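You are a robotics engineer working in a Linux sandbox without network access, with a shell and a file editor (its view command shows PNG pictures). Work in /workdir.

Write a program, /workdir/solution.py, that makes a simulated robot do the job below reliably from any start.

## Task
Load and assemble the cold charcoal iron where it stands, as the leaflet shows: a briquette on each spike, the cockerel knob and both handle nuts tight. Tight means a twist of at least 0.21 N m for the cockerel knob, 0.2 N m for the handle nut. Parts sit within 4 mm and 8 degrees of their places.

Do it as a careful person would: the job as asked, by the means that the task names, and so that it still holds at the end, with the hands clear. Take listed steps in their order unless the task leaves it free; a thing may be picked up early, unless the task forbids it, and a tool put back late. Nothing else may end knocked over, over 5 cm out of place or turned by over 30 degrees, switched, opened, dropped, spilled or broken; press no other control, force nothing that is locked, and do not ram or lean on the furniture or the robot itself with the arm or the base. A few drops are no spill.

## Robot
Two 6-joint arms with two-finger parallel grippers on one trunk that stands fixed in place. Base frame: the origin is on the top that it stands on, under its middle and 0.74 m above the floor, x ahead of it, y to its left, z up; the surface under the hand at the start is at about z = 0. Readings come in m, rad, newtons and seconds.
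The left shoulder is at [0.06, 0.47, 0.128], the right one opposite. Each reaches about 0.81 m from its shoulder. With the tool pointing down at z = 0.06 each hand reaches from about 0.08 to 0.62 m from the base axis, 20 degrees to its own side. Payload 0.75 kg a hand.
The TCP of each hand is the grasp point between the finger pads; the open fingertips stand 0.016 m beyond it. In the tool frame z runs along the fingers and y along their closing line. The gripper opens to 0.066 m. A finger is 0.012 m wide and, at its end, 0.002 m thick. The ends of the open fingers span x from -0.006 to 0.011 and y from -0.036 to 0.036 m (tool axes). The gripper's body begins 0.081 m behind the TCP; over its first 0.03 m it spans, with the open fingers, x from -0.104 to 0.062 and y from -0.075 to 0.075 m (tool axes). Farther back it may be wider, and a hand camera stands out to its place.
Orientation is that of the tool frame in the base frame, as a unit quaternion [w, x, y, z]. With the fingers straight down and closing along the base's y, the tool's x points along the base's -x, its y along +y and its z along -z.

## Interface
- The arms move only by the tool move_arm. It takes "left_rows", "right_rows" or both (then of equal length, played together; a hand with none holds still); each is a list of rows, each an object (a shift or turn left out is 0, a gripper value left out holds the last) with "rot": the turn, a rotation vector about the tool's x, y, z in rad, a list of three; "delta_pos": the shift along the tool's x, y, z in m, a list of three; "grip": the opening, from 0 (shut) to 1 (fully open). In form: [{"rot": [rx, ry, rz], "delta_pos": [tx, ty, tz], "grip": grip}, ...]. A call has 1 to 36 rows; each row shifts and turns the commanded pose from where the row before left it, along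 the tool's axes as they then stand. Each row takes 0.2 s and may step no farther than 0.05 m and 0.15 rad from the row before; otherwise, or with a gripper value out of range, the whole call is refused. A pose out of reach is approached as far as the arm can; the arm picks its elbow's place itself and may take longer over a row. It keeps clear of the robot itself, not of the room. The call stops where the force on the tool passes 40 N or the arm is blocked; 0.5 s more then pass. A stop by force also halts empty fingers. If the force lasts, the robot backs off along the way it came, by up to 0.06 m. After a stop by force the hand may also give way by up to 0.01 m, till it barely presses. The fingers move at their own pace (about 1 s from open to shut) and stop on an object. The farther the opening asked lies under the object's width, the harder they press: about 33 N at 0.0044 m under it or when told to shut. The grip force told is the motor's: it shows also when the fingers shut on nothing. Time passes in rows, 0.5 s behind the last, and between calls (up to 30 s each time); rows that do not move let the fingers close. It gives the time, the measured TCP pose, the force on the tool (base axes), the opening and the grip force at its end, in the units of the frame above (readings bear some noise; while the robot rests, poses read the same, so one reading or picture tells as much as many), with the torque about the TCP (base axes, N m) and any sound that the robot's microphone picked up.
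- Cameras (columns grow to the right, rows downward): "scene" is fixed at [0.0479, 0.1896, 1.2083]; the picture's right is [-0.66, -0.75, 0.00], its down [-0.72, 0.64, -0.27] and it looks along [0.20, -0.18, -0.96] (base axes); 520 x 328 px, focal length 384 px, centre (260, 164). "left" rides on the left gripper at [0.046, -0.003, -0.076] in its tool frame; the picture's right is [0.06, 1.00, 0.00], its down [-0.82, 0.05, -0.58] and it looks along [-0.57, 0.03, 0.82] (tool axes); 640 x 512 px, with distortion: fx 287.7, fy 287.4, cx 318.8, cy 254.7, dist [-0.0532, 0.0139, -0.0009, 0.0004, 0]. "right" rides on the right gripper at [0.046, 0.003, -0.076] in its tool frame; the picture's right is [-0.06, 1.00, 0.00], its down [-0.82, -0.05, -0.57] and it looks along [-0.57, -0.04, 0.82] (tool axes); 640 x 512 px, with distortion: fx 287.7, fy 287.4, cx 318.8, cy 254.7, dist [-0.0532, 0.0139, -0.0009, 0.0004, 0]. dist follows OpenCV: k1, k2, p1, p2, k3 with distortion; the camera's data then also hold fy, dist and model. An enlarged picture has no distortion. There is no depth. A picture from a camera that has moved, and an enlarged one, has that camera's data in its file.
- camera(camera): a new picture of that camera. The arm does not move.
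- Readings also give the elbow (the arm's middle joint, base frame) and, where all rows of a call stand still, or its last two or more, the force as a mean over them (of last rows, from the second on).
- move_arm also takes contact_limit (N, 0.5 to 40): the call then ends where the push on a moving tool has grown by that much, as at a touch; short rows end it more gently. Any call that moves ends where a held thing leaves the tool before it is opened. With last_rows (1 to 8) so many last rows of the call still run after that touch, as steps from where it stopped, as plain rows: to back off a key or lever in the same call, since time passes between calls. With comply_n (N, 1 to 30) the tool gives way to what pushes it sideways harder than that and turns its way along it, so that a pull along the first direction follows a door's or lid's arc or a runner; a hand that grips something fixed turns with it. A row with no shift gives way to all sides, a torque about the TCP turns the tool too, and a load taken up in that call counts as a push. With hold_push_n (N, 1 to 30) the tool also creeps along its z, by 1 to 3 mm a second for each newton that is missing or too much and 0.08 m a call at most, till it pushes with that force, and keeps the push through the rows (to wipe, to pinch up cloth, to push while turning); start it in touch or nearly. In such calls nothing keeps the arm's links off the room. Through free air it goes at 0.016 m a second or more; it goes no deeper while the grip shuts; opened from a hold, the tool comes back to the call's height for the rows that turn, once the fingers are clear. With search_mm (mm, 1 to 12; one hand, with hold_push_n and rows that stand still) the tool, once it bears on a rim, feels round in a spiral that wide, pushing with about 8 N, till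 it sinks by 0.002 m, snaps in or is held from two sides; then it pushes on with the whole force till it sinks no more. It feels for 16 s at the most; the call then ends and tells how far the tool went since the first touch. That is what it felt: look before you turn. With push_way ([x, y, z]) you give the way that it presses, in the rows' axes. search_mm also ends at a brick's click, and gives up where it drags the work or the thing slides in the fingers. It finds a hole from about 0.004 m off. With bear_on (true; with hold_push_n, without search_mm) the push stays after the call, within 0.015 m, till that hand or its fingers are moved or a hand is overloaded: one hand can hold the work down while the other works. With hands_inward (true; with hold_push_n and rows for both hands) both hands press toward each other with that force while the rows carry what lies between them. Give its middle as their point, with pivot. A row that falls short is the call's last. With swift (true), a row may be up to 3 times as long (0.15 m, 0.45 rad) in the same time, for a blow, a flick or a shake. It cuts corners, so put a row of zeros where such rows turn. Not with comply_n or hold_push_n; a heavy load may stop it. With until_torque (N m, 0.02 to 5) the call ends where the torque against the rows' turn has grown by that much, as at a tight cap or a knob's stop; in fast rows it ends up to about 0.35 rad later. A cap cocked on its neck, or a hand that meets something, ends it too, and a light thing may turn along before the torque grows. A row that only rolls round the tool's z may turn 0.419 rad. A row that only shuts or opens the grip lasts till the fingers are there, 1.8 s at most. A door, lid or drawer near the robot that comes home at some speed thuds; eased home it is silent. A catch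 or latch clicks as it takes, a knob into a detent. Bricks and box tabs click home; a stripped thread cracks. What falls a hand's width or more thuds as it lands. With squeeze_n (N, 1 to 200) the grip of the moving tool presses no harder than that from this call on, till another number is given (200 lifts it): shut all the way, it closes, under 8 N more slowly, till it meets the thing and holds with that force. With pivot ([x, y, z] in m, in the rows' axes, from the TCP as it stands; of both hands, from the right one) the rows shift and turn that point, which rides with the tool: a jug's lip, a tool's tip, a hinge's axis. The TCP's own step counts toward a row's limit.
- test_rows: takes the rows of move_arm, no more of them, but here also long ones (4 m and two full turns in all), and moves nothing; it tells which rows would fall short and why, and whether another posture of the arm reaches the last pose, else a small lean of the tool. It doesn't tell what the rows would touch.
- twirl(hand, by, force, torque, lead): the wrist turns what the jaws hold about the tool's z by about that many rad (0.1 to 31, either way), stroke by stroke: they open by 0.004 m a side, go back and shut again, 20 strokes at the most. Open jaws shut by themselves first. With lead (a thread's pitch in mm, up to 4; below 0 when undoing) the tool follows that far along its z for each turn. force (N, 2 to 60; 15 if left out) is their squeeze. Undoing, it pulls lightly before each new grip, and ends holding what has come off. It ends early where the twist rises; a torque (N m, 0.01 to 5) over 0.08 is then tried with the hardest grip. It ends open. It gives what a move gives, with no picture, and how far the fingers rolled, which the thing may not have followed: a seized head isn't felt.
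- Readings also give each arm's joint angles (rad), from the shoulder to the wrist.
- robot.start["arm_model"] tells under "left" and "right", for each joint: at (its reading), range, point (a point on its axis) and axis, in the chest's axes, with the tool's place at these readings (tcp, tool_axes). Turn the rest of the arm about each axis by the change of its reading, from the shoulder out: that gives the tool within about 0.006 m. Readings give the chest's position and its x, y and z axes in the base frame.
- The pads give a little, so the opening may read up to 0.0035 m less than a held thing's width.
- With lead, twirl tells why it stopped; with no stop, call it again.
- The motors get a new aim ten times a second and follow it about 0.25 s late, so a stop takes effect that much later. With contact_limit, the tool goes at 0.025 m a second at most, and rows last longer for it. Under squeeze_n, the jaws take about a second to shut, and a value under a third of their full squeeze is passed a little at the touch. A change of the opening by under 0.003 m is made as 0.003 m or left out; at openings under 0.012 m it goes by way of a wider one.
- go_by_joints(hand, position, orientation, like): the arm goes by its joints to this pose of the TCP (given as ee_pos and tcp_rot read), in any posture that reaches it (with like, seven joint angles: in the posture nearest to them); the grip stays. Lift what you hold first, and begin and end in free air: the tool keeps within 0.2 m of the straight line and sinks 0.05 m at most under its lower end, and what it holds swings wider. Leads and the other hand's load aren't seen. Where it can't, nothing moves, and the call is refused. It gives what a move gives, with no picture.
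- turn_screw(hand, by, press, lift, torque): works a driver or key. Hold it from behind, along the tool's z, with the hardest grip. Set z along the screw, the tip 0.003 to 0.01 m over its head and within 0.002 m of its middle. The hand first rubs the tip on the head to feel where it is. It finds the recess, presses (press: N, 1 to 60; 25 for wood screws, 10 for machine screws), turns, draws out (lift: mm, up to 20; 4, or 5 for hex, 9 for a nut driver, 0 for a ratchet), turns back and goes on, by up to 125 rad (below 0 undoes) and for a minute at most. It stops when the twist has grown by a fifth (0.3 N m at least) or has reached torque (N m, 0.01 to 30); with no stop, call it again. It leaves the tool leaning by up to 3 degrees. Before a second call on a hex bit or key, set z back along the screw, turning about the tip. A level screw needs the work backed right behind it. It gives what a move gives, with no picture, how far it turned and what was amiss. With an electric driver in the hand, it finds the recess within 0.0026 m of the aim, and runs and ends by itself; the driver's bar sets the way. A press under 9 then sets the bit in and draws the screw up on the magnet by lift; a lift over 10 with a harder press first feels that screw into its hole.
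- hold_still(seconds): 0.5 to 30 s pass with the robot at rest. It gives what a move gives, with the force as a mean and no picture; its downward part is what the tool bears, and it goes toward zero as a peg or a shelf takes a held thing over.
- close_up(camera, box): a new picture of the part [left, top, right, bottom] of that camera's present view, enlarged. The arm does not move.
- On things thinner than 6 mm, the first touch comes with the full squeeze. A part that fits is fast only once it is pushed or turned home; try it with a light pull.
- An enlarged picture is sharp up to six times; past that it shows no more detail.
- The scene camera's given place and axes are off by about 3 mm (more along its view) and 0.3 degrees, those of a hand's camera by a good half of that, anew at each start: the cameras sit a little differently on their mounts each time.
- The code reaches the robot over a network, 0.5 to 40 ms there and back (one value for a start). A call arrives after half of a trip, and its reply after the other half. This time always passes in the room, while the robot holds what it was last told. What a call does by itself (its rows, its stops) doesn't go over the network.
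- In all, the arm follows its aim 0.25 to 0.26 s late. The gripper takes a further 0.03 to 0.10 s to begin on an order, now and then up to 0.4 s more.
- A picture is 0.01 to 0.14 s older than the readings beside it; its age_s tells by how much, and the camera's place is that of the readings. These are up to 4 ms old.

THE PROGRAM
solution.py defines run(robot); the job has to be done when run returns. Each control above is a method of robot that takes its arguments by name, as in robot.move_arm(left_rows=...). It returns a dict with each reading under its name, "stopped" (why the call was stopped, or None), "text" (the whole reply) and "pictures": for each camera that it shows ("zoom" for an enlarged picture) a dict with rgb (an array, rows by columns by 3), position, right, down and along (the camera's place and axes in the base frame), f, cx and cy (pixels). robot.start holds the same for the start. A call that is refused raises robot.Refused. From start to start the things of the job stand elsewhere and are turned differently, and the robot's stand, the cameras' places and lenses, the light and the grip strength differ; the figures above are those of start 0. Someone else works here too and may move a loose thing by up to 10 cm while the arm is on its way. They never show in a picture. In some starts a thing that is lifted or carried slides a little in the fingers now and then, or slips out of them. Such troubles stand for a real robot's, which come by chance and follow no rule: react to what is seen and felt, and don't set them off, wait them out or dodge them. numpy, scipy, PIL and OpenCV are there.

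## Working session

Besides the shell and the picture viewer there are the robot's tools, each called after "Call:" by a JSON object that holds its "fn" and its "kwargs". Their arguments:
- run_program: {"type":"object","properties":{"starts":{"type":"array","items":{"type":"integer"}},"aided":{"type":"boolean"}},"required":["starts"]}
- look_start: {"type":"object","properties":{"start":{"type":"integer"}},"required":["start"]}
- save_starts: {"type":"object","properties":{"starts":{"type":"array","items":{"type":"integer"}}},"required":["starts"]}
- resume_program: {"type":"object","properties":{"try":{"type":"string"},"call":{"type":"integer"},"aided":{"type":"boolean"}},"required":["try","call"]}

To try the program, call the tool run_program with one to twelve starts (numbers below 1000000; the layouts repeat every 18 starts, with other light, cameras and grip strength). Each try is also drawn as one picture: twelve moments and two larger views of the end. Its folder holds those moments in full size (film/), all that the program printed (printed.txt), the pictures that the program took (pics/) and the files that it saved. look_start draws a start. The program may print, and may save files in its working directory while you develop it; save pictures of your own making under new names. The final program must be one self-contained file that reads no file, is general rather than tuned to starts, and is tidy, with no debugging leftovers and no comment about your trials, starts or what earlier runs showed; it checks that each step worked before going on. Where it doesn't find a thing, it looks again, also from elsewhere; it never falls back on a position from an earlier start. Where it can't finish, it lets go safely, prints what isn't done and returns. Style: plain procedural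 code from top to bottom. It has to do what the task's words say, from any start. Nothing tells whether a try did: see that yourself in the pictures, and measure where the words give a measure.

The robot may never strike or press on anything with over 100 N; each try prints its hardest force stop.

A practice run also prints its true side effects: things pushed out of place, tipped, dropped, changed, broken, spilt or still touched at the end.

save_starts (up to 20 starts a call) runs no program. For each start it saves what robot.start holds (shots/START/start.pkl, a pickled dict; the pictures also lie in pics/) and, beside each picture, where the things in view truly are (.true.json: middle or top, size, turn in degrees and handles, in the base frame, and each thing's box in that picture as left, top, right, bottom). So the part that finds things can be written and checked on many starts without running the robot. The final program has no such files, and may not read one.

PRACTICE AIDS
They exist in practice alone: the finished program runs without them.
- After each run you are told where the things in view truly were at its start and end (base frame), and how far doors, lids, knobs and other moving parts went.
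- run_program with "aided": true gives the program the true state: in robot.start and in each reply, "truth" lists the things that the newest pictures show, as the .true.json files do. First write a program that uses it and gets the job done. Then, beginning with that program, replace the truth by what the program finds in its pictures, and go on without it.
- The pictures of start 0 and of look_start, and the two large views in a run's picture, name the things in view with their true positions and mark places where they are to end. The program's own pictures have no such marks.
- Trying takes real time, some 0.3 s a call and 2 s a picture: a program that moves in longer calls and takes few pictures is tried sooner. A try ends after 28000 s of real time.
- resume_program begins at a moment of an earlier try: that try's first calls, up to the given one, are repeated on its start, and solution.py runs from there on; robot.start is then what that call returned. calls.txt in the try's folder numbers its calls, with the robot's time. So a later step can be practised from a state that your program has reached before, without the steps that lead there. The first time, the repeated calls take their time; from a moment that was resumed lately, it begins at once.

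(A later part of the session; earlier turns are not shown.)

Call:
{"fn": "run_program", "kwargs": {"starts": [0,1,2,3,4,6,8,9,10,12,14,15]}}

```text
start 0: the program ran to its end; ended at 1538 s after 962 calls; force stops 0; side effects: none; picture: runs/032_start0/film.png
truly, at the start (base frame, m): fire grate middle [0.255, 0.219, 0.033], turned 61.0 degrees; charcoal briquette middle [0.25, -0.225, 0.029], turned -90.0 degrees; charcoal briquette middle [0.211, -0.377, 0.029], turned -133.0 degrees; charcoal briquette middle [0.128, -0.284, 0.021], turned -117.0 degrees; charcoal briquette middle [0.31, -0.225, 0.029], turned -90.0 degrees; charcoal briquette middle [0.298, -0.336, 0.029], turned -107.0 degrees; charcoal briquette middle [0.182, -0.267, 0.012], turned 52.0 degrees; iron lid middle [0.422, 0.177, 0.056], turned -90.0 degrees; handle post middle [0.5, -0.042, 0.036], turned -136.0 degrees; handle post middle [0.409, -0.045, 0.036], turned -70.0 degrees; wooden handle middle [0.515, -0.385, 0.017], turned -25.0 degrees; cockerel knob middle [0.447, -0.095, 0.018], turned 104.0 degrees; handle nut middle [0.435, -0.202, 0.016], turned -15.0 degrees; handle nut middle [0.382, -0.303, 0.016], turned -136.0 degrees; teal t-shirt middle [0.389, 0.459, 0.036], its own corners (two of the hem, then the upper outer ends) [[0.385, 0.538, 0.005], [0.393, 0.466, 0.005], [0.291, 0.41, 0.005], [0.466, 0.514, 0.005]], the middle of its top edge [0.366, 0.375, 0.009], 21% lying open; washing tray middle [0.38, 0.462, 0.03], turned -90.0 degrees
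truly, at the end (base frame, m): fire grate middle [0.322, -0.045, 0.045], turned -91.0 degrees; iron lid middle [0.323, -0.061, 0.122], turned -91.0 degrees; handle post middle [0.322, -0.1, 0.104], turned -73.0 degrees; handle post middle [0.325, 0.016, 0.104], turned -131.0 degrees; wooden handle middle [0.324, -0.041, 0.142], turned 88.0 degrees; cockerel knob middle [0.321, -0.15, 0.099], turned -106.0 degrees; handle nut middle [0.324, 0.016, 0.16], turned -20.0 degrees; handle nut middle [0.322, -0.1, 0.16], turned 144.0 degrees; teal t-shirt middle [0.389, 0.459, 0.036], its own corners (two of the hem, then the upper outer ends) [[0.385, 0.538, 0.005], [0.393, 0.466, 0.005], [0.291, 0.41, 0.005], [0.466, 0.514, 0.005]], the middle of its top edge [0.366, 0.375, 0.009], 21% lying open; washing tray middle [0.38, 0.462, 0.03], turned -90.0 degrees; leaflet middle [0.443, 0.832, 0.453], turned -90.0 degrees
[97] INJECT drop grate [259. 222. 124.]
grate: left the tool
[597] INJECT drop post [494. -50. 157.]
front post: left the tool
The iron is loaded and assembled.
cockerel knob: tightened with 0.32 N m
rear nut: tightened with 0.32 N m
front nut: tightened with 0.30 N m

start 1: the program ran to its end; ended at 1263 s after 835 calls; force stops 0; side effects: none; picture: runs/032_start1/film.png
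truly, at the start (base frame, m): fire grate middle [0.24, 0.187, 0.033], turned -107.0 degrees; charcoal briquette middle [0.25, -0.225, 0.029], turned -90.0 degrees; charcoal briquette middle [0.146, -0.295, 0.021], turned 136.0 degrees; charcoal briquette middle [0.22, -0.331, 0.029], turned -7.0 degrees; charcoal briquette middle [0.31, -0.225, 0.029], turned -90.0 degrees; charcoal briquette middle [0.314, -0.394, 0.029], turned 105.0 degrees; charcoal briquette middle [0.263, -0.39, 0.029], turned -35.0 degrees; iron lid middle [0.432, 0.211, 0.056], turned -90.0 degrees; handle post middle [0.495, -0.11, 0.036], turned -65.0 degrees; handle post middle [0.449, -0.247, 0.036], turned -105.0 degrees; wooden handle middle [0.372, -0.341, 0.018], turned 92.0 degrees; cockerel knob middle [0.488, -0.008, 0.018], turned -114.0 degrees; handle nut middle [0.467, -0.159, 0.016], turned -93.0 degrees; handle nut middle [0.475, -0.389, 0.016], turned 77.0 degrees; charcoal iron body middle [0.325, -0.058, 0.049], turned -90.0 degrees; beige work board middle [0.36, -0.05, 0.011], turned -90.0 degrees
truly, at the end (base frame, m): fire grate middle [0.325, -0.043, 0.045], turned -91.0 degrees; charcoal briquette middle [0.349, -0.029, 0.05], turned -150.0 degrees; charcoal briquette middle [0.302, -0.03, 0.05], turned -151.0 degrees; iron lid middle [0.324, -0.06, 0.122], turned -90.0 degrees; handle post middle [0.324, -0.099, 0.104], turned -52.0 degrees; handle post middle [0.325, 0.016, 0.104], turned -63.0 degrees; wooden handle middle [0.324, -0.042, 0.142], turned 89.0 degrees; cockerel knob middle [0.324, -0.148, 0.099], turned 34.0 degrees; handle nut middle [0.325, 0.017, 0.16], turned -118.0 degrees; handle nut middle [0.471, -0.361, 0.016], turned -67.0 degrees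; teal t-shirt middle [0.389, 0.459, 0.036], its own corners (two of the hem, then the upper outer ends) [[0.385, 0.538, 0.005], [0.393, 0.466, 0.005], [0.291, 0.41, 0.005], [0.466, 0.514, 0.005]], the middle of its top edge [0.366, 0.375, 0.009], 21% lying open; washing tray middle [0.38, 0.462, 0.03], turned -90.0 degrees; leaflet middle [0.443, 0.832, 0.453], turned -90.0 degrees
[583] INJECT drop handle [ 374. -343.  124.]
handle: left the tool
[779] INJECT drop nut [ 479. -391.  153.]
front nut: left the tool
front nut: no way to take a nut
front nut: no way to take a nut
front nut: no way to take a nut
front nut: no way to take a nut
front nut: no way to take a nut
Giving up: the front nut could not be fitted
Not done: front nut
cockerel knob: tightened with 0.33 N m
rear nut: tightened with 0.31 N m

start 2: the program ran to its end; ended at 1609 s after 1034 calls; force stops 0; side effects: none; picture: runs/032_start2/film.png
truly, at the start (base frame, m): fire grate middle [0.22, 0.224, 0.032], turned 45.0 degrees; charcoal briquette middle [0.165, -0.24, 0.012], turned 70.0 degrees; charcoal briquette middle [0.314, -0.366, 0.029], turned -170.0 degrees; charcoal briquette middle [0.146, -0.32, 0.021], turned -160.0 degrees; charcoal briquette middle [0.346, -0.416, 0.029], turned -99.0 degrees; charcoal briquette middle [0.256, -0.4, 0.029], turned 85.0 degrees; charcoal briquette middle [0.232, -0.327, 0.029], turned -11.0 degrees; iron lid middle [0.422, 0.177, 0.056], turned -90.0 degrees; handle post middle [0.407, -0.028, 0.036], turned -32.0 degrees; handle post middle [0.496, -0.171, 0.036], turned 29.0 degrees; wooden handle middle [0.385, -0.285, 0.018], turned -90.0 degrees; cockerel knob middle [0.495, -0.004, 0.018], turned -90.0 degrees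; handle nut middle [0.429, -0.157, 0.016], turned -53.0 degrees; handle nut middle [0.439, -0.383, 0.016], turned -60.0 degrees; charcoal iron body middle [0.325, -0.059, 0.049], turned -90.0 degrees; beige work board middle [0.36, -0.05, 0.011], turned -90.0 degrees
truly, at the end (base frame, m): fire grate middle [0.323, -0.044, 0.045], turned -91.0 degrees; charcoal briquette middle [0.345, -0.031, 0.05], turned 149.0 degrees; charcoal briquette middle [0.346, 0.012, 0.05], turned -91.0 degrees; iron lid middle [0.323, -0.058, 0.122], turned -91.0 degrees; handle post middle [0.323, -0.098, 0.104], turned 23.0 degrees; handle post middle [0.324, 0.018, 0.104], turned 46.0 degrees; wooden handle middle [0.322, -0.04, 0.142], turned -91.0 degrees; cockerel knob middle [0.321, -0.149, 0.099], turned -108.0 degrees; handle nut middle [0.324, 0.018, 0.16], turned -72.0 degrees; handle nut middle [0.322, -0.098, 0.16], turned -121.0 degrees; teal t-shirt middle [0.389, 0.459, 0.036], its own corners (two of the hem, then the upper outer ends) [[0.385, 0.538, 0.005], [0.393, 0.466, 0.005], [0.291, 0.41, 0.005], [0.466, 0.514, 0.005]], the middle of its top edge [0.366, 0.375, 0.009], 21% lying open; washing tray middle [0.38, 0.462, 0.03], turned -90.0 degrees
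[316] INJECT drop knob [511.  -4.  94.]
cockerel knob: left the tool
[586] INJECT drop post [416. -33. 107.]
front post: left the tool
[641] INJECT drop handle [ 391. -292.  109.]
handle: left the tool
[678] INJECT iron rear nut 21 13
rear nut: the iron is not where it was
The iron is loaded and assembled.
cockerel knob: tightened with 0.32 N m
rear nut: tightened with 0.28 N m
front nut: tightened with 0.30 N m

start 3: the program ran to its end; ended at 1620 s after 1061 calls; force stops 0; side effects: none; picture: runs/032_start3/film.png
truly, at the start (base frame, m): fire grate middle [0.206, 0.246, 0.033], turned -121.0 degrees; charcoal briquette middle [0.169, -0.208, 0.029], turned -4.0 degrees; charcoal briquette middle [0.24, -0.344, 0.029], turned -113.0 degrees; charcoal briquette middle [0.089, -0.349, 0.021], turned -12.0 degrees; charcoal briquette middle [0.26, -0.175, 0.029], turned -90.0 degrees; charcoal briquette middle [0.222, -0.293, 0.029], turned -128.0 degrees; charcoal briquette middle [0.059, -0.255, 0.021], turned 171.0 degrees; iron lid middle [0.372, 0.227, 0.056], turned -90.0 degrees; handle post middle [0.367, -0.076, 0.036], turned 155.0 degrees; handle post middle [0.395, 0.007, 0.036], turned -25.0 degrees; wooden handle middle [0.412, -0.35, 0.018], turned -18.0 degrees; cockerel knob middle [0.452, -0.048, 0.018], turned 170.0 degrees; handle nut middle [0.454, -0.146, 0.016], turned -132.0 degrees; handle nut middle [0.454, -0.281, 0.016], turned 105.0 degrees; charcoal iron body middle [0.275, -0.009, 0.049], turned -90.0 degrees; beige work board middle [0.31, 0.0, 0.011], turned -90.0 degrees
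truly, at the end (base frame, m): fire grate middle [0.273, 0.008, 0.045], turned -92.0 degrees; iron lid middle [0.272, -0.01, 0.122], turned -91.0 degrees; handle post middle [0.272, -0.049, 0.104], turned -171.0 degrees; handle post middle [0.273, 0.067, 0.104], turned -31.0 degrees; wooden handle middle [0.272, 0.009, 0.142], turned 90.0 degrees; cockerel knob middle [0.272, -0.098, 0.099], turned -66.0 degrees; handle nut middle [0.273, 0.067, 0.16], turned 10.0 degrees; handle nut middle [0.272, -0.049, 0.16], turned 150.0 degrees; teal t-shirt middle [0.339, 0.509, 0.036], its own corners (two of the hem, then the upper outer ends) [[0.335, 0.588, 0.005], [0.343, 0.516, 0.005], [0.241, 0.46, 0.005], [0.416, 0.564, 0.005]], the middle of its top edge [0.316, 0.425, 0.009], 21% lying open; washing tray middle [0.33, 0.512, 0.03], turned -90.0 degrees
[94] INJECT drop grate [194. 243. 132.]
grate: left the tool
briquette 5: stopped in row 1 (right hand): the held thing left the tool; the commanded pose is now the measured one
[308] INJECT iron lid 36 -13
lid: the iron is not where it was
[629] INJECT drop post [362. -70. 123.]
rear post: left the tool
handle: stopped in row 6 (right hand): the held thing left the tool; the commanded pose is now the measured one
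The iron is loaded and assembled.
cockerel knob: tightened with 0.31 N m
rear nut: tightened with 0.31 N m
front nut: tightened with 0.31 N m

start 4: the program ran to its end; ended at 1536 s after 1337 calls; force stops 2, the hardest at 40 N; side effects: none; picture: runs/032_start4/film.png
truly, at the start (base frame, m): fire grate middle [0.231, 0.204, 0.033], turned -124.0 degrees; charcoal briquette middle [0.158, -0.231, 0.021], turned -101.0 degrees; charcoal briquette middle [0.184, -0.381, 0.012], turned 88.0 degrees; charcoal briquette middle [0.256, -0.288, 0.029], turned 47.0 degrees; charcoal briquette middle [0.503, -0.28, 0.029], turned -99.0 degrees; charcoal briquette middle [0.298, -0.375, 0.029], turned -10.0 degrees; charcoal briquette middle [0.116, -0.288, 0.021], turned 104.0 degrees; iron lid middle [0.422, 0.177, 0.056], turned -90.0 degrees; handle post middle [0.504, -0.05, 0.036], turned -42.0 degrees; handle post middle [0.458, -0.24, 0.036], turned 13.0 degrees; wooden handle middle [0.421, -0.382, 0.018], turned 38.0 degrees; cockerel knob middle [0.514, 0.08, 0.015], turned 98.0 degrees; handle nut middle [0.44, -0.171, 0.016], turned -102.0 degrees; handle nut middle [0.318, -0.427, 0.016], turned 109.0 degrees; teal t-shirt middle [0.389, 0.459, 0.036], its own corners (two of the hem, then the upper outer ends) [[0.385, 0.538, 0.005], [0.393, 0.466, 0.005], [0.291, 0.41, 0.005], [0.466, 0.514, 0.005]], the middle of its top edge [0.366, 0.375, 0.009], 21% lying open; washing tray middle [0.38, 0.462, 0.03], turned -90.0 degrees
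truly, at the end (base frame, m): iron lid middle [0.323, -0.058, 0.122], turned -91.0 degrees; handle post middle [0.322, -0.098, 0.104], turned -19.0 degrees; wooden handle middle [0.323, -0.04, 0.142], turned 90.0 degrees; cockerel knob middle [0.323, -0.149, 0.099], turned -87.0 degrees; handle nut middle [0.44, -0.171, 0.016], turned -102.0 degrees; handle nut middle [0.318, -0.427, 0.016], turned 109.0 degrees; teal t-shirt middle [0.389, 0.459, 0.036], its own corners (two of the hem, then the upper outer ends) [[0.385, 0.538, 0.005], [0.393, 0.466, 0.005], [0.291, 0.41, 0.005], [0.466, 0.514, 0.005]], the middle of its top edge [0.366, 0.375, 0.009], 21% lying open; washing tray middle [0.38, 0.462, 0.03], turned -90.0 degrees; leaflet middle [0.443, 0.832, 0.453], turned -90.0 degrees
briquette 4: stopped in row 3 (right hand): the held thing left the tool; the commanded pose is now the measured one
[331] INJECT iron lid 56 2
lid: no way to take a lid
lid: stopped in row 1 (left hand): the force on the tool passed its limit at 40 N (the readings are from after the stop); the commanded pose is now the measured one
[429] INJECT drop knob [506.  71. 125.]
cockerel knob: left the tool
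[626] INJECT drop post [ 454. -246.  127.]
rear post: left the tool
[709] INJECT drop handle [ 415. -386.  149.]
handle: left the tool
handle: stopped in row 1 (right hand): the held thing left the tool; the commanded pose is now the measured one
handle: no way to take a handle
handle: no way to take a handle
handle: no way to take a handle
handle: no way to take a handle
Giving up: the handle could not be fitted
Not done: handle, rear nut, front nut
cockerel knob: tightened with 0.36 N m

start 6: the program ran to its end; ended at 476 s after 358 calls; force stops 0; side effects: none; picture: runs/032_start6/film.png
truly, at the start (base frame, m): fire grate middle [0.295, 0.226, 0.033], turned 93.0 degrees; charcoal briquette middle [0.25, -0.225, 0.029], turned -90.0 degrees; charcoal briquette middle [0.25, -0.283, 0.029], turned -90.0 degrees; charcoal briquette middle [0.309, -0.365, 0.029], turned -3.0 degrees; charcoal briquette middle [0.31, -0.225, 0.029], turned -90.0 degrees; charcoal briquette middle [0.253, -0.401, 0.029], turned 34.0 degrees; charcoal briquette middle [0.166, -0.333, 0.021], turned 173.0 degrees; iron lid middle [0.422, 0.177, 0.056], turned -90.0 degrees; handle post middle [0.408, -0.157, 0.036], turned -171.0 degrees; handle post middle [0.495, -0.185, 0.036], turned 2.0 degrees; wooden handle middle [0.402, -0.32, 0.018], turned -96.0 degrees; cockerel knob middle [0.484, -0.142, 0.018], turned -46.0 degrees; handle nut middle [0.45, 0.013, 0.016], turned -20.0 degrees; handle nut middle [0.532, -0.324, 0.013], turned 90.0 degrees; teal t-shirt middle [0.389, 0.459, 0.036], its own corners (two of the hem, then the upper outer ends) [[0.385, 0.538, 0.005], [0.393, 0.466, 0.005], [0.291, 0.41, 0.005], [0.466, 0.514, 0.005]],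 the middle of its top edge [0.366, 0.375, 0.009], 21% lying open; washing tray middle [0.38, 0.462, 0.03], turned -90.0 degrees
truly, at the end (base frame, m): fire grate middle [0.326, -0.041, 0.045], turned -89.0 degrees; iron lid middle [0.325, -0.058, 0.122], turned -90.0 degrees; handle post middle [0.408, -0.157, 0.036], turned -171.0 degrees; handle post middle [0.495, -0.185, 0.036], turned 2.0 degrees; wooden handle middle [0.402, -0.32, 0.018], turned -96.0 degrees; cockerel knob middle [0.523, -0.061, 0.013], turned 12.0 degrees; handle nut middle [0.45, 0.013, 0.016], turned -20.0 degrees; handle nut middle [0.532, -0.324, 0.013], turned 90.0 degrees; teal t-shirt middle [0.389, 0.459, 0.036], its own corners (two of the hem, then the upper outer ends) [[0.385, 0.538, 0.005], [0.393, 0.466, 0.005], [0.291, 0.41, 0.005], [0.466, 0.514, 0.005]], the middle of its top edge [0.366, 0.375, 0.009], 21% lying open; washing tray middle [0.38, 0.462, 0.03], turned -90.0 degrees
[302] INJECT drop knob [ 488. -127.   84.]
cockerel knob: left the tool
cockerel knob: no way to take a knob
cockerel knob: no way to take a knob
cockerel knob: no way to take a knob
cockerel knob: no way to take a knob
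cockerel knob: no way to take a knob
Giving up: the cockerel knob could not be fitted
Not done: cockerel knob, rear post, front post, handle, rear nut, front nut

start 8: the program ran to its end; ended at 1680 s after 1005 calls; force stops 0; side effects: none; picture: runs/032_start8/film.png
truly, at the start (base frame, m): fire grate middle [0.231, 0.22, 0.033], turned -119.0 degrees; charcoal briquette middle [0.25, -0.225, 0.029], turned -90.0 degrees; charcoal briquette middle [0.345, -0.284, 0.029], turned 145.0 degrees; charcoal briquette middle [0.274, -0.284, 0.029], turned -158.0 degrees; charcoal briquette middle [0.418, -0.27, 0.029], turned -131.0 degrees; charcoal briquette middle [0.171, -0.338, 0.012], turned 59.0 degrees; charcoal briquette middle [0.329, -0.361, 0.029], turned -134.0 degrees; iron lid middle [0.422, 0.177, 0.056], turned -90.0 degrees; handle post middle [0.452, -0.018, 0.036], turned -27.0 degrees; handle post middle [0.393, -0.206, 0.036], turned 173.0 degrees; wooden handle middle [0.435, -0.416, 0.018], turned -81.0 degrees; cockerel knob middle [0.508, -0.031, 0.013], turned -75.0 degrees; handle nut middle [0.437, -0.167, 0.016], turned -162.0 degrees; handle nut middle [0.527, -0.31, 0.013], turned -83.0 degrees; charcoal iron body middle [0.325, -0.059, 0.049], turned -90.0 degrees; beige work board middle [0.36, -0.05, 0.011], turned -90.0 degrees
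truly, at the end (base frame, m): fire grate middle [0.325, -0.043, 0.045], turned -91.0 degrees; charcoal briquette middle [0.347, -0.072, 0.05], turned 29.0 degrees; charcoal briquette middle [0.348, 0.011, 0.05], turned 89.0 degrees; charcoal briquette middle [0.349, -0.029, 0.05], turned 150.0 degrees; charcoal briquette middle [0.302, -0.028, 0.05], turned -150.0 degrees; iron lid middle [0.323, -0.059, 0.121], turned -91.0 degrees; handle post middle [0.323, -0.099, 0.104], turned 143.0 degrees; handle post middle [0.324, 0.017, 0.104], turned 3.0 degrees; wooden handle middle [0.324, -0.04, 0.142], turned 89.0 degrees; cockerel knob middle [0.323, -0.148, 0.099], turned 43.0 degrees; handle nut middle [0.324, 0.017, 0.16], turned 13.0 degrees; handle nut middle [0.323, -0.098, 0.16], turned 171.0 degrees; teal t-shirt middle [0.389, 0.459, 0.036], its own corners (two of the hem, then the upper outer ends) [[0.385, 0.538, 0.005], [0.393, 0.466, 0.005], [0.291, 0.41, 0.005], [0.466, 0.514, 0.005]], the middle of its top edge [0.366, 0.375, 0.009], 21% lying open; washing tray middle [0.38, 0.462, 0.03], turned -90.0 degrees
[212] INJECT drop briquette [ 249. -223.  131.]
briquette 5: left the tool
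[354] INJECT drop knob [517. -29.  63.]
cockerel knob: left the tool
[610] INJECT drop post [449. -11. 175.]
rear post: left the tool
The iron is loaded and assembled.
cockerel knob: tightened with 0.33 N m
rear nut: tightened with 0.31 N m
front nut: tightened with 0.33 N m

start 9: the program ran to its end; ended at 1441 s after 983 calls; force stops 0; side effects: none; picture: runs/032_start9/film.png
truly, at the start (base frame, m): fire grate middle [0.28, 0.213, 0.033], turned -90.0 degrees; charcoal briquette middle [0.182, -0.274, 0.012], turned 60.0 degrees; charcoal briquette middle [0.31, -0.385, 0.029], turned 40.0 degrees; charcoal briquette middle [0.232, -0.364, 0.029], turned -163.0 degrees; charcoal briquette middle [0.31, -0.225, 0.029], turned -90.0 degrees; charcoal briquette middle [0.289, -0.281, 0.029], turned -169.0 degrees; charcoal briquette middle [0.132, -0.278, 0.021], turned 24.0 degrees; iron lid middle [0.422, 0.177, 0.056], turned -90.0 degrees; handle post middle [0.38, -0.23, 0.036], turned 80.0 degrees; handle post middle [0.436, -0.234, 0.036], turned 81.0 degrees; wooden handle middle [0.427, -0.399, 0.018], turned 136.0 degrees; cockerel knob middle [0.487, -0.015, 0.018], turned -39.0 degrees; handle nut middle [0.485, -0.255, 0.016], turned -157.0 degrees; handle nut middle [0.375, -0.286, 0.016], turned 159.0 degrees; teal t-shirt middle [0.389, 0.459, 0.036], its own corners (two of the hem, then the upper outer ends) [[0.385, 0.538, 0.005], [0.393, 0.466, 0.005], [0.291, 0.41, 0.005], [0.466, 0.514, 0.005]], the middle of its top edge [0.366, 0.375, 0.009], 21% lying open; washing tray middle [0.38, 0.462, 0.03], turned -90.0 degrees
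truly, at the end (base frame, m): fire grate middle [0.325, -0.044, 0.045], turned -91.0 degrees; iron lid middle [0.325, -0.058, 0.122], turned -90.0 degrees; handle post middle [0.325, -0.098, 0.104], turned 99.0 degrees; wooden handle middle [0.325, -0.04, 0.142], turned -91.0 degrees; cockerel knob middle [0.324, -0.147, 0.099], turned -99.0 degrees; handle nut middle [0.325, 0.018, 0.16], turned -59.0 degrees; handle nut middle [0.391, -0.32, 0.016], turned -94.0 degrees; teal t-shirt middle [0.389, 0.459, 0.036], its own corners (two of the hem, then the upper outer ends) [[0.385, 0.538, 0.005], [0.393, 0.466, 0.005], [0.291, 0.41, 0.005], [0.466, 0.514, 0.005]], the middle of its top edge [0.366, 0.375, 0.009], 21% lying open; washing tray middle [0.38, 0.462, 0.03], turned -90.0 degrees; leaflet middle [0.443, 0.832, 0.453], turned -90.0 degrees
[96] INJECT drop grate [273. 207. 128.]
grate: left the tool
[227] INJECT iron briquette 4 38 -6
briquette 4: the iron is not where it was
cockerel knob: the fingers do not get to the knob
[753] INJECT drop nut [ 374. -283.  147.]
rear nut: left the tool
[927] INJECT drop nut [ 370. -286.   98.]
front nut: left the tool
front nut: no way to take a nut
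front nut: no way to take a nut
front nut: no way to take a nut
front nut: no way to take a nut
front nut: no way to take a nut
Giving up: the front nut could not be fitted
Not done: front nut
cockerel knob: tightened with 0.32 N m
rear nut: tightened with 0.30 N m

start 10: the program ran to its end; ended at 1477 s after 881 calls; force stops 0; side effects: none; picture: runs/032_start10/film.png
truly, at the start (base frame, m): fire grate middle [0.187, 0.289, 0.033], turned 116.0 degrees; charcoal briquette middle [0.127, -0.152, 0.012], turned 93.0 degrees; charcoal briquette middle [0.132, -0.318, 0.021], turned -27.0 degrees; charcoal briquette middle [0.291, -0.341, 0.029], turned 12.0 degrees; charcoal briquette middle [0.496, -0.286, 0.012], turned -118.0 degrees; charcoal briquette middle [0.22, -0.352, 0.029], turned 141.0 degrees; charcoal briquette middle [0.283, -0.26, 0.029], turned -139.0 degrees; iron lid middle [0.372, 0.227, 0.056], turned -90.0 degrees; handle post middle [0.43, -0.173, 0.036], turned 66.0 degrees; handle post middle [0.388, -0.106, 0.036], turned -45.0 degrees; wooden handle middle [0.436, -0.248, 0.018], turned 1.0 degrees; cockerel knob middle [0.428, 0.031, 0.018], turned 77.0 degrees; handle nut middle [0.437, -0.128, 0.016], turned -84.0 degrees; handle nut middle [0.387, -0.327, 0.016], turned -142.0 degrees; charcoal iron body middle [0.275, -0.008, 0.049], turned -90.0 degrees; beige work board middle [0.31, 0.0, 0.011], turned -90.0 degrees
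truly, at the end (base frame, m): fire grate middle [0.272, 0.009, 0.045], turned -91.0 degrees; charcoal briquette middle [0.296, -0.02, 0.05], turned 89.0 degrees; iron lid middle [0.274, -0.01, 0.122], turned -91.0 degrees; handle post middle [0.273, -0.049, 0.104], turned 95.0 degrees; handle post middle [0.274, 0.066, 0.104], turned -57.0 degrees; wooden handle middle [0.275, 0.009, 0.142], turned -91.0 degrees; cockerel knob middle [0.273, -0.098, 0.099], turned 34.0 degrees; handle nut middle [0.275, 0.066, 0.16], turned -41.0 degrees; handle nut middle [0.273, -0.05, 0.16], turned 94.0 degrees; teal t-shirt middle [0.339, 0.509, 0.036], its own corners (two of the hem, then the upper outer ends) [[0.335, 0.588, 0.005], [0.343, 0.516, 0.005], [0.241, 0.46, 0.005], [0.416, 0.564, 0.005]], the middle of its top edge [0.316, 0.425, 0.009], 21% lying open; washing tray middle [0.33, 0.512, 0.03], turned -90.0 degrees
The iron is loaded and assembled.
cockerel knob: tightened with 0.34 N m
rear nut: tightened with 0.31 N m
front nut: tightened with 0.30 N m

start 12: the program ran to its end; ended at 1543 s after 955 calls; force stops 1, the hardest at 40 N; side effects: none; picture: runs/032_start12/film.png
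truly, at the start (base frame, m): fire grate middle [0.188, 0.304, 0.029], turned -6.0 degrees; charcoal briquette middle [0.133, -0.208, 0.012], turned 86.0 degrees; charcoal briquette middle [0.213, -0.348, 0.029], turned -179.0 degrees; charcoal briquette middle [0.233, -0.296, 0.029], turned -20.0 degrees; charcoal briquette middle [0.26, -0.175, 0.029], turned -90.0 degrees; charcoal briquette middle [0.061, -0.305, 0.021], turned 7.0 degrees; charcoal briquette middle [0.161, -0.336, 0.029], turned 95.0 degrees; iron lid middle [0.372, 0.227, 0.056], turned -90.0 degrees; handle post middle [0.455, 0.201, 0.036], turned 154.0 degrees; handle post middle [0.441, -0.138, 0.036], turned 119.0 degrees; wooden handle middle [0.399, -0.221, 0.018], turned -25.0 degrees; cockerel knob middle [0.423, 0.085, 0.018], turned 91.0 degrees; handle nut middle [0.431, -0.081, 0.016], turned -59.0 degrees; handle nut middle [0.442, -0.312, 0.016], turned 43.0 degrees; charcoal iron body middle [0.275, -0.008, 0.049], turned -90.0 degrees; beige work board middle [0.31, 0.0, 0.011], turned -90.0 degrees
truly, at the end (base frame, m): fire grate middle [0.272, 0.006, 0.045], turned -91.0 degrees; charcoal briquette middle [0.251, 0.063, 0.05], turned -31.0 degrees; iron lid middle [0.273, -0.011, 0.122], turned -91.0 degrees; handle post middle [0.275, 0.066, 0.104], turned 131.0 degrees; handle post middle [0.273, -0.05, 0.104], turned 138.0 degrees; wooden handle middle [0.273, 0.007, 0.142], turned 89.0 degrees; cockerel knob middle [0.272, -0.099, 0.099], turned 32.0 degrees; handle nut middle [0.275, 0.066, 0.16], turned 176.0 degrees; handle nut middle [0.273, -0.05, 0.16], turned 12.0 degrees; teal t-shirt middle [0.339, 0.509, 0.036], its own corners (two of the hem,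 then the upper outer ends) [[0.335, 0.588, 0.005], [0.343, 0.516, 0.005], [0.241, 0.46, 0.005], [0.416, 0.564, 0.005]], the middle of its top edge [0.316, 0.425, 0.009], 21% lying open; washing tray middle [0.33, 0.512, 0.03], turned -90.0 degrees
grate: the grate does not sit right
[175] INJECT drop briquette [ 237. -297.  108.]
briquette 3: left the tool
[255] INJECT iron briquette 6 27 -9
briquette 6: the iron is not where it was
[337] INJECT drop lid [373. 248. 122.]
lid: left the tool
The iron is loaded and assembled.
cockerel knob: tightened with 0.32 N m
rear nut: tightened with 0.32 N m
front nut: tightened with 0.30 N m

start 14: the program ran to its end; ended at 567 s after 429 calls; force stops 2, the hardest at 40 N; side effects: none; picture: runs/032_start14/film.png
truly, at the start (base frame, m): fire grate middle [0.216, 0.259, 0.029], turned 176.0 degrees; charcoal briquette middle [0.223, -0.226, 0.029], turned -180.0 degrees; charcoal briquette middle [0.226, -0.304, 0.029], turned 58.0 degrees; charcoal briquette middle [0.172, -0.33, 0.021], turned 153.0 degrees; charcoal briquette middle [0.31, -0.225, 0.029], turned -90.0 degrees; charcoal briquette middle [0.291, -0.348, 0.029], turned 169.0 degrees; charcoal briquette middle [0.245, -0.352, 0.029], turned 10.0 degrees; iron lid middle [0.422, 0.177, 0.056], turned -90.0 degrees; handle post middle [0.531, 0.087, 0.027], turned 125.0 degrees; handle post middle [0.435, -0.094, 0.036], turned -56.0 degrees; wooden handle middle [0.43, -0.281, 0.018], turned -1.0 degrees; cockerel knob middle [0.438, -0.17, 0.018], turned 73.0 degrees; handle nut middle [0.506, -0.208, 0.016], turned -22.0 degrees; handle nut middle [0.354, -0.41, 0.016], turned 152.0 degrees; charcoal iron body middle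 [0.325, -0.058, 0.049], turned -90.0 degrees; beige work board middle [0.36, -0.05, 0.011], turned -90.0 degrees
truly, at the end (base frame, m): fire grate middle [0.326, -0.044, 0.045], turned -90.0 degrees; charcoal briquette middle [0.349, 0.013, 0.05], turned 150.0 degrees; charcoal briquette middle [0.349, -0.032, 0.05], turned 30.0 degrees; charcoal briquette middle [0.305, -0.03, 0.05], turned -91.0 degrees; charcoal briquette middle [0.304, 0.011, 0.05], turned -151.0 degrees; charcoal briquette middle [0.304, -0.071, 0.05], turned 150.0 degrees; charcoal briquette middle [0.349, -0.072, 0.05], turned -30.0 degrees; iron lid middle [0.416, 0.181, 0.056], turned -95.0 degrees; handle post middle [0.531, 0.087, 0.027], turned 125.0 degrees; handle post middle [0.435, -0.094, 0.036], turned -56.0 degrees; wooden handle middle [0.43, -0.281, 0.018], turned -1.0 degrees; cockerel knob middle [0.438, -0.17, 0.018], turned 73.0 degrees; handle nut middle [0.506, -0.208, 0.016], turned -22.0 degrees; handle nut middle [0.354, -0.41, 0.016], turned 152.0 degrees; teal t-shirt middle [0.389, 0.459, 0.036], its own corners (two of the hem, then the upper outer ends) [[0.385, 0.538, 0.005], [0.393, 0.466, 0.005], [0.291, 0.41, 0.005], [0.466, 0.514, 0.005]], the middle of its top edge [0.366, 0.375, 0.009], 21% lying open; washing tray middle [0.38, 0.462, 0.03], turned -90.0 degrees
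[93] INJECT drop grate [209. 267. 135.]
grate: left the tool
[167] INJECT drop briquette [ 222. -226.  176.]
briquette 2: left the tool
[288] INJECT drop briquette [ 247. -350.   93.]
briquette 6: left the tool
[349] INJECT drop lid [416. 201.  77.]
lid: left the tool
lid: stopped in row 1 (left hand): the force on the tool passed its limit at 40 N (the readings are from after the stop); the commanded pose is now the measured one
Giving up: stopped in row 5 (left hand): the force on the tool passed its limit at 40 N (the readings are from after the stop); the commanded pose is now the measured one
Not done: lid, cockerel knob, rear post, front post, handle, rear nut, front nut

start 15: the program ran to its end; ended at 1498 s after 941 calls; force stops 0; side effects: none; picture: runs/032_start15/film.png
truly, at the start (base frame, m): fire grate middle [0.226, 0.237, 0.033], turned 131.0 degrees; charcoal briquette middle [0.231, -0.233, 0.029], turned -145.0 degrees; charcoal briquette middle [0.094, -0.312, 0.021], turned 145.0 degrees; charcoal briquette middle [0.178, -0.398, 0.012], turned 52.0 degrees; charcoal briquette middle [0.31, -0.225, 0.029], turned -90.0 degrees; charcoal briquette middle [0.341, -0.405, 0.029], turned -159.0 degrees; charcoal briquette middle [0.272, -0.369, 0.029], turned -93.0 degrees; iron lid middle [0.422, 0.177, 0.056], turned -90.0 degrees; handle post middle [0.481, -0.181, 0.036], turned -64.0 degrees; handle post middle [0.436, -0.206, 0.036], turned -104.0 degrees; wooden handle middle [0.385, -0.285, 0.018], turned -90.0 degrees; cockerel knob middle [0.512, -0.045, 0.015], turned 86.0 degrees; handle nut middle [0.439, -0.25, 0.016], turned 52.0 degrees; handle nut middle [0.475, -0.403, 0.016], turned -141.0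 degrees; teal t-shirt middle [0.389, 0.459, 0.036], its own corners (two of the hem, then the upper outer ends) [[0.385, 0.538, 0.005], [0.393, 0.466, 0.005], [0.291, 0.41, 0.005], [0.466, 0.514, 0.005]], the middle of its top edge [0.366, 0.375, 0.009], 21% lying open; washing tray middle [0.38, 0.462, 0.03], turned -90.0 degrees
truly, at the end (base frame, m): fire grate middle [0.323, -0.045, 0.045], turned -91.0 degrees; iron lid middle [0.324, -0.059, 0.122], turned -91.0 degrees; handle post middle [0.324, 0.017, 0.104], turned -42.0 degrees; handle post middle [0.323, -0.098, 0.104], turned -83.0 degrees; wooden handle middle [0.324, -0.041, 0.142], turned -91.0 degrees; cockerel knob middle [0.322, -0.148, 0.099], turned -77.0 degrees; handle nut middle [0.324, 0.017, 0.16], turned -47.0 degrees; handle nut middle [0.323, -0.099, 0.16], turned -155.0 degrees; teal t-shirt middle [0.389, 0.459, 0.036], its own corners (two of the hem, then the upper outer ends) [[0.385, 0.538, 0.005], [0.393, 0.466, 0.005], [0.291, 0.41, 0.005], [0.466, 0.514, 0.005]], the middle of its top edge [0.366, 0.375, 0.009], 21% lying open; washing tray middle [0.38, 0.462, 0.03], turned -90.0 degrees; leaflet middle [0.443, 0.832, 0.453], turned -90.0 degrees
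[218] INJECT drop briquette [ 342. -406.  167.]
briquette 5: left the tool
[319] INJECT drop lid [416. 194. 135.]
lid: left the tool
front nut: stopped in row 3 (right hand): the held thing left the tool; the commanded pose is now the measured one
[809] INJECT drop nut [ 475. -404.   65.]
front nut: left the tool
The iron is loaded and assembled.
cockerel knob: tightened with 0.33 N m
rear nut: tightened with 0.33 N m
front nut: tightened with 0.32 N m
```

```bash
cd /workdir && for k in 1 9 6; do echo == $k; tail -32 runs/032_start$k/detail.txt | grep -v checkpoint | head -16 | cut -c1-130; done; echo == 14; tail -22 runs/032_start14/detail.txt | cut -c1-130; echo == 4; grep -B12 -A12 "left the tool" runs/032_start4/detail.txt | tail -24 | cut -c1-130
```

```text
== 1
[743] inspect nut [-0.2  0.  -0.3 -0.   0.1 -5.9] sup 0.98 len 164
[747] turns 7.15 0.1
[764] tighten [0.0, 0.26, 0.19, 0.17, 0.21, 0.14, 0.17, 0.03, 0.14, 0.15, 0.17, 0.23, 0.27, 0.31, 0.26, 0.32, 0.31] [ 0.7 -0.5 -0.
[766] inspect nut [ 0.1  0.1 -0.1 -0.1  0.1 -2.8] sup 0.98 len 166
[767] MOVE nut right pitch 0 cost 1.8 [ 478. -390.   16.] tilt 1 FINAL
[770] inspect nut [-0.8 -0.3  0.3  0.6  0.1 -0.3] sup 0.99 len 190
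[776] grip nut [-0.5  0.1  0.6] [ 0.4 -0.5 -0.6  0.5  0.  -0.2] 24.6
[778] load nut [ 0.2  0.4  0.2  0.2 -0.  -0.2] sup 0.97 len 121
[779] INJECT drop
[782] TROUBLE left the tool
[784] look again at [ 478.5 -390.9  154.2]
[794] looked 0 []
[794] TROUBLE no way to take a nut
[794] look again at [ 449.9 -439.7  230.6]
[804] looked 0 []
[804] TROUBLE no way to take a nut
== 9
[887] inspect nut [ 0.2  0.1 -1.2 -0.   0.2 -2.1] sup 0.98 len 163
[890] turns 6.49 -0.4
[911] tighten [0.0, 0.15, 0.2, 0.19, 0.24, 0.23, 0.16, 0.18, 0.11, 0.09, 0.1, 0.06, 0.05, 0.11, 0.16, 0.17, 0.2, 0.23, 0.28, 0.29,
[913] inspect nut [ 0.2 -0.1 -0.1  0.   0.1  5.2] sup 0.98 len 174
[914] MOVE nut right pitch 0 cost 1.7 [ 371. -287.   16.] tilt 2 FINAL
[917] inspect nut [-0.7  0.2  0.6 -0.6  1.4 -0.9] sup 0.95 len 189
[924] grip nut [-0.8 -1.   1. ] [ 1.1 -0.6 -1.   0.1  0.4  0. ] 24.9
[926] load nut [-0.3 -0.2  0.5 -0.   0.  -0.4] sup 0.94 len 124
[927] INJECT drop
[930] TROUBLE left the tool
[932] look again at [ 370.4 -286.6   99.2]
[942] looked 0 []
[942] TROUBLE no way to take a nut
[942] look again at [ 386.6 -296.1  238.3]
[952] looked 0 []
[952] TROUBLE no way to take a nut
== 6
[282] load lid [ 0.  0. -0.  0.  0.  0.] sup 1.00 len 516
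[283] seat lid [-0.1 -0.5 -0.4  0.1 -0.4  0.1]
[284] load lid [-0.1 -0.  -0.1  0.1 -0.4  0. ] sup 1.00 len 500
[287] placed lid [ 0.  -0.  -0.1  0.1 -0.   0.1] sup 0.98 len 581
[287] MOVE knob right pitch 110 cost 10.0 [ 496. -127.   23.] tilt 110 -> [ 300. -360.] tilt 110
[291] inspect knob [ 0.8  0.5 -1.7 -0.3  0.8 -0.4] sup 0.98 len 205
[299] grip knob [ 0.2 -0.9  1.7] [ 0.3 -0.8 -1.7 -0.3  0.3  0. ] 25.2
[301] load knob [-0.  -0.6 -0.8 -0.3  0.5 -0.4] sup 0.98 len 207
[302] INJECT drop
[305] TROUBLE left the tool
[307] look again at [ 489.7 -126.    90.5]
[317] looked 0 []
[317] TROUBLE no way to take a knob
[317] look again at [ 491.3 -201.6  219.1]
[327] looked 0 []
[327] TROUBLE no way to take a knob
== 14
[364] MOVE lid left pitch 25 cost 2.6 [418. 201.   8.] tilt 0 FINAL
[366] inspect lid [ 0.5  0.  -0.3  0.1 -0.   0. ] sup 0.98 len 604
[369] grip lid [-0.1  0.1 -1. ] [-0.1  0.7  1.  -0.2  0.   0.2] 19.5
[371] load lid [ 0.8 -0.4  0.4 -0.5  0.6  0. ] sup 1.00 len 528
[373] guide body [-0.3  0.2 -0.2  0.   0.   0. ] sup 0.98 len 405
[375] load lid [-0.  -0.1  0.  -0.   0.   0. ] sup 1.00 len 528
[379] entry lid [ 0.3  0.  -2.4] [ 1.4 -0.4 -2.7]
[380] load lid [ 0.1  0.4  0.  -1.9  0.8  0.5] sup 1.00 len 527
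[382] load lid [-0.1 -0.3  0.2  1.2 -0.   0.7] sup 1.00 len 533
[393] entry lid [0.8 0.4 0.8] [-1.   0.4  0.6]
[394] load lid [-0.  -0.   0.   0.1  0.   0. ] sup 1.00 len 533
[396] load lid [-0. -0.  0. -0. -0. -0.] sup 1.00 len 533
[400] entry lid [ 0.2 -0.1  1.6] [1.2 0.4 1.1]
[401] load lid [-0.  0. -0.  0.  0.  0.] sup 1.00 len 533
[403] load lid [ 0. -0. -0. -0. -0.  0.] sup 1.00 len 533
[414] entry lid [ 0.1  0.1 -2. ] [-0.4  0.3 -1.4]
[415] load lid [ 0. -0.  0.  0. -0.  0.] sup 1.00 len 533
[417] load lid [-0.  0.  0.  0.  0. -0.] sup 1.00 len 533
[418] STOPPED move_arm stopped in row 1 (left hand): the force on the tool passed its limit at 40 N (the readings are from after t
[418] TROUBLE stopped in row 1 (left hand): the force on the tool passed its limit at 40 N (the readings are from after the stop);
[421] STOPPED move_arm stopped in row 5 (left hand): the force on the tool passed its limit at 40 N (the readings are from after t
[429] real 881 s, cpu 40 s
== 4
[726] inspect handle [ 0.3 -0.1 -0.5  0.9  0.8  0.1] sup 0.96 len 388
[729] grip handle [0.3 0.2 0.9] [-0.9 -0.3 -1.7  0.1 -0.1 -0.2] 25.9
[731] load handle [ 0.3  0.3  0.1  0.2 -0.3 -0.1] sup 0.97 len 299
[733] guide lid [-0.3 -0.3  0.6  0.   0.   0.1] sup 1.00 len 229
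[735] load handle [ 0.3  0.   0.6 -0.   4.9  0.1] sup 0.97 len 294
[745] entry handle [ 0.6 -0.  -0.1] [-0.7 -0.4 -7.2]
[746] load handle [ 0. -0. -0. -0. -0.  0.] sup 0.98 len 294
[747] seat handle [-1.  -1.5 14.5  1.1 -0.7 -0.1]
[748] load handle [ 0.1 -0.   0.1 -0.1  1.2 -0. ] sup 0.97 len 272
[750] load handle [-1.6 -0.1  7.1  1.4  3.4  0. ] sup 0.96 len 299
[751] STOPPED move_arm stopped in row 1 (right hand): the held thing left the tool; the commanded pose is now the measured one
[751] TROUBLE stopped in row 1 (right hand): the held thing left the tool; the commanded pose is now the measured one
[753] checkpoint l753
[753] look again at [326.2 -45.2 186.7]
[763] iron [ 0.   0.6  0.1  0.1 -0.  -0.1] 0.77 1103.0
[763] looked 0 [('handle', 1)]
[809] iron [ 0.1  0.7  0.1  0.  -0.  -0.1] 0.85 1037.3
[809] looked 1 [('handle', 1)]
[851] iron [ 0.2  0.3 -0.1 -0.  -0.  -0.1] 0.79 1561.7
[851] looked 2 [('handle', 1)]
[898] iron [-0.1 -0.2  0.1  0.   0.   0.1] 0.79 1742.0
[898] looked 3 [('handle', 1)]
[898] TROUBLE no way to take a handle
[898] checkpoint l898
```

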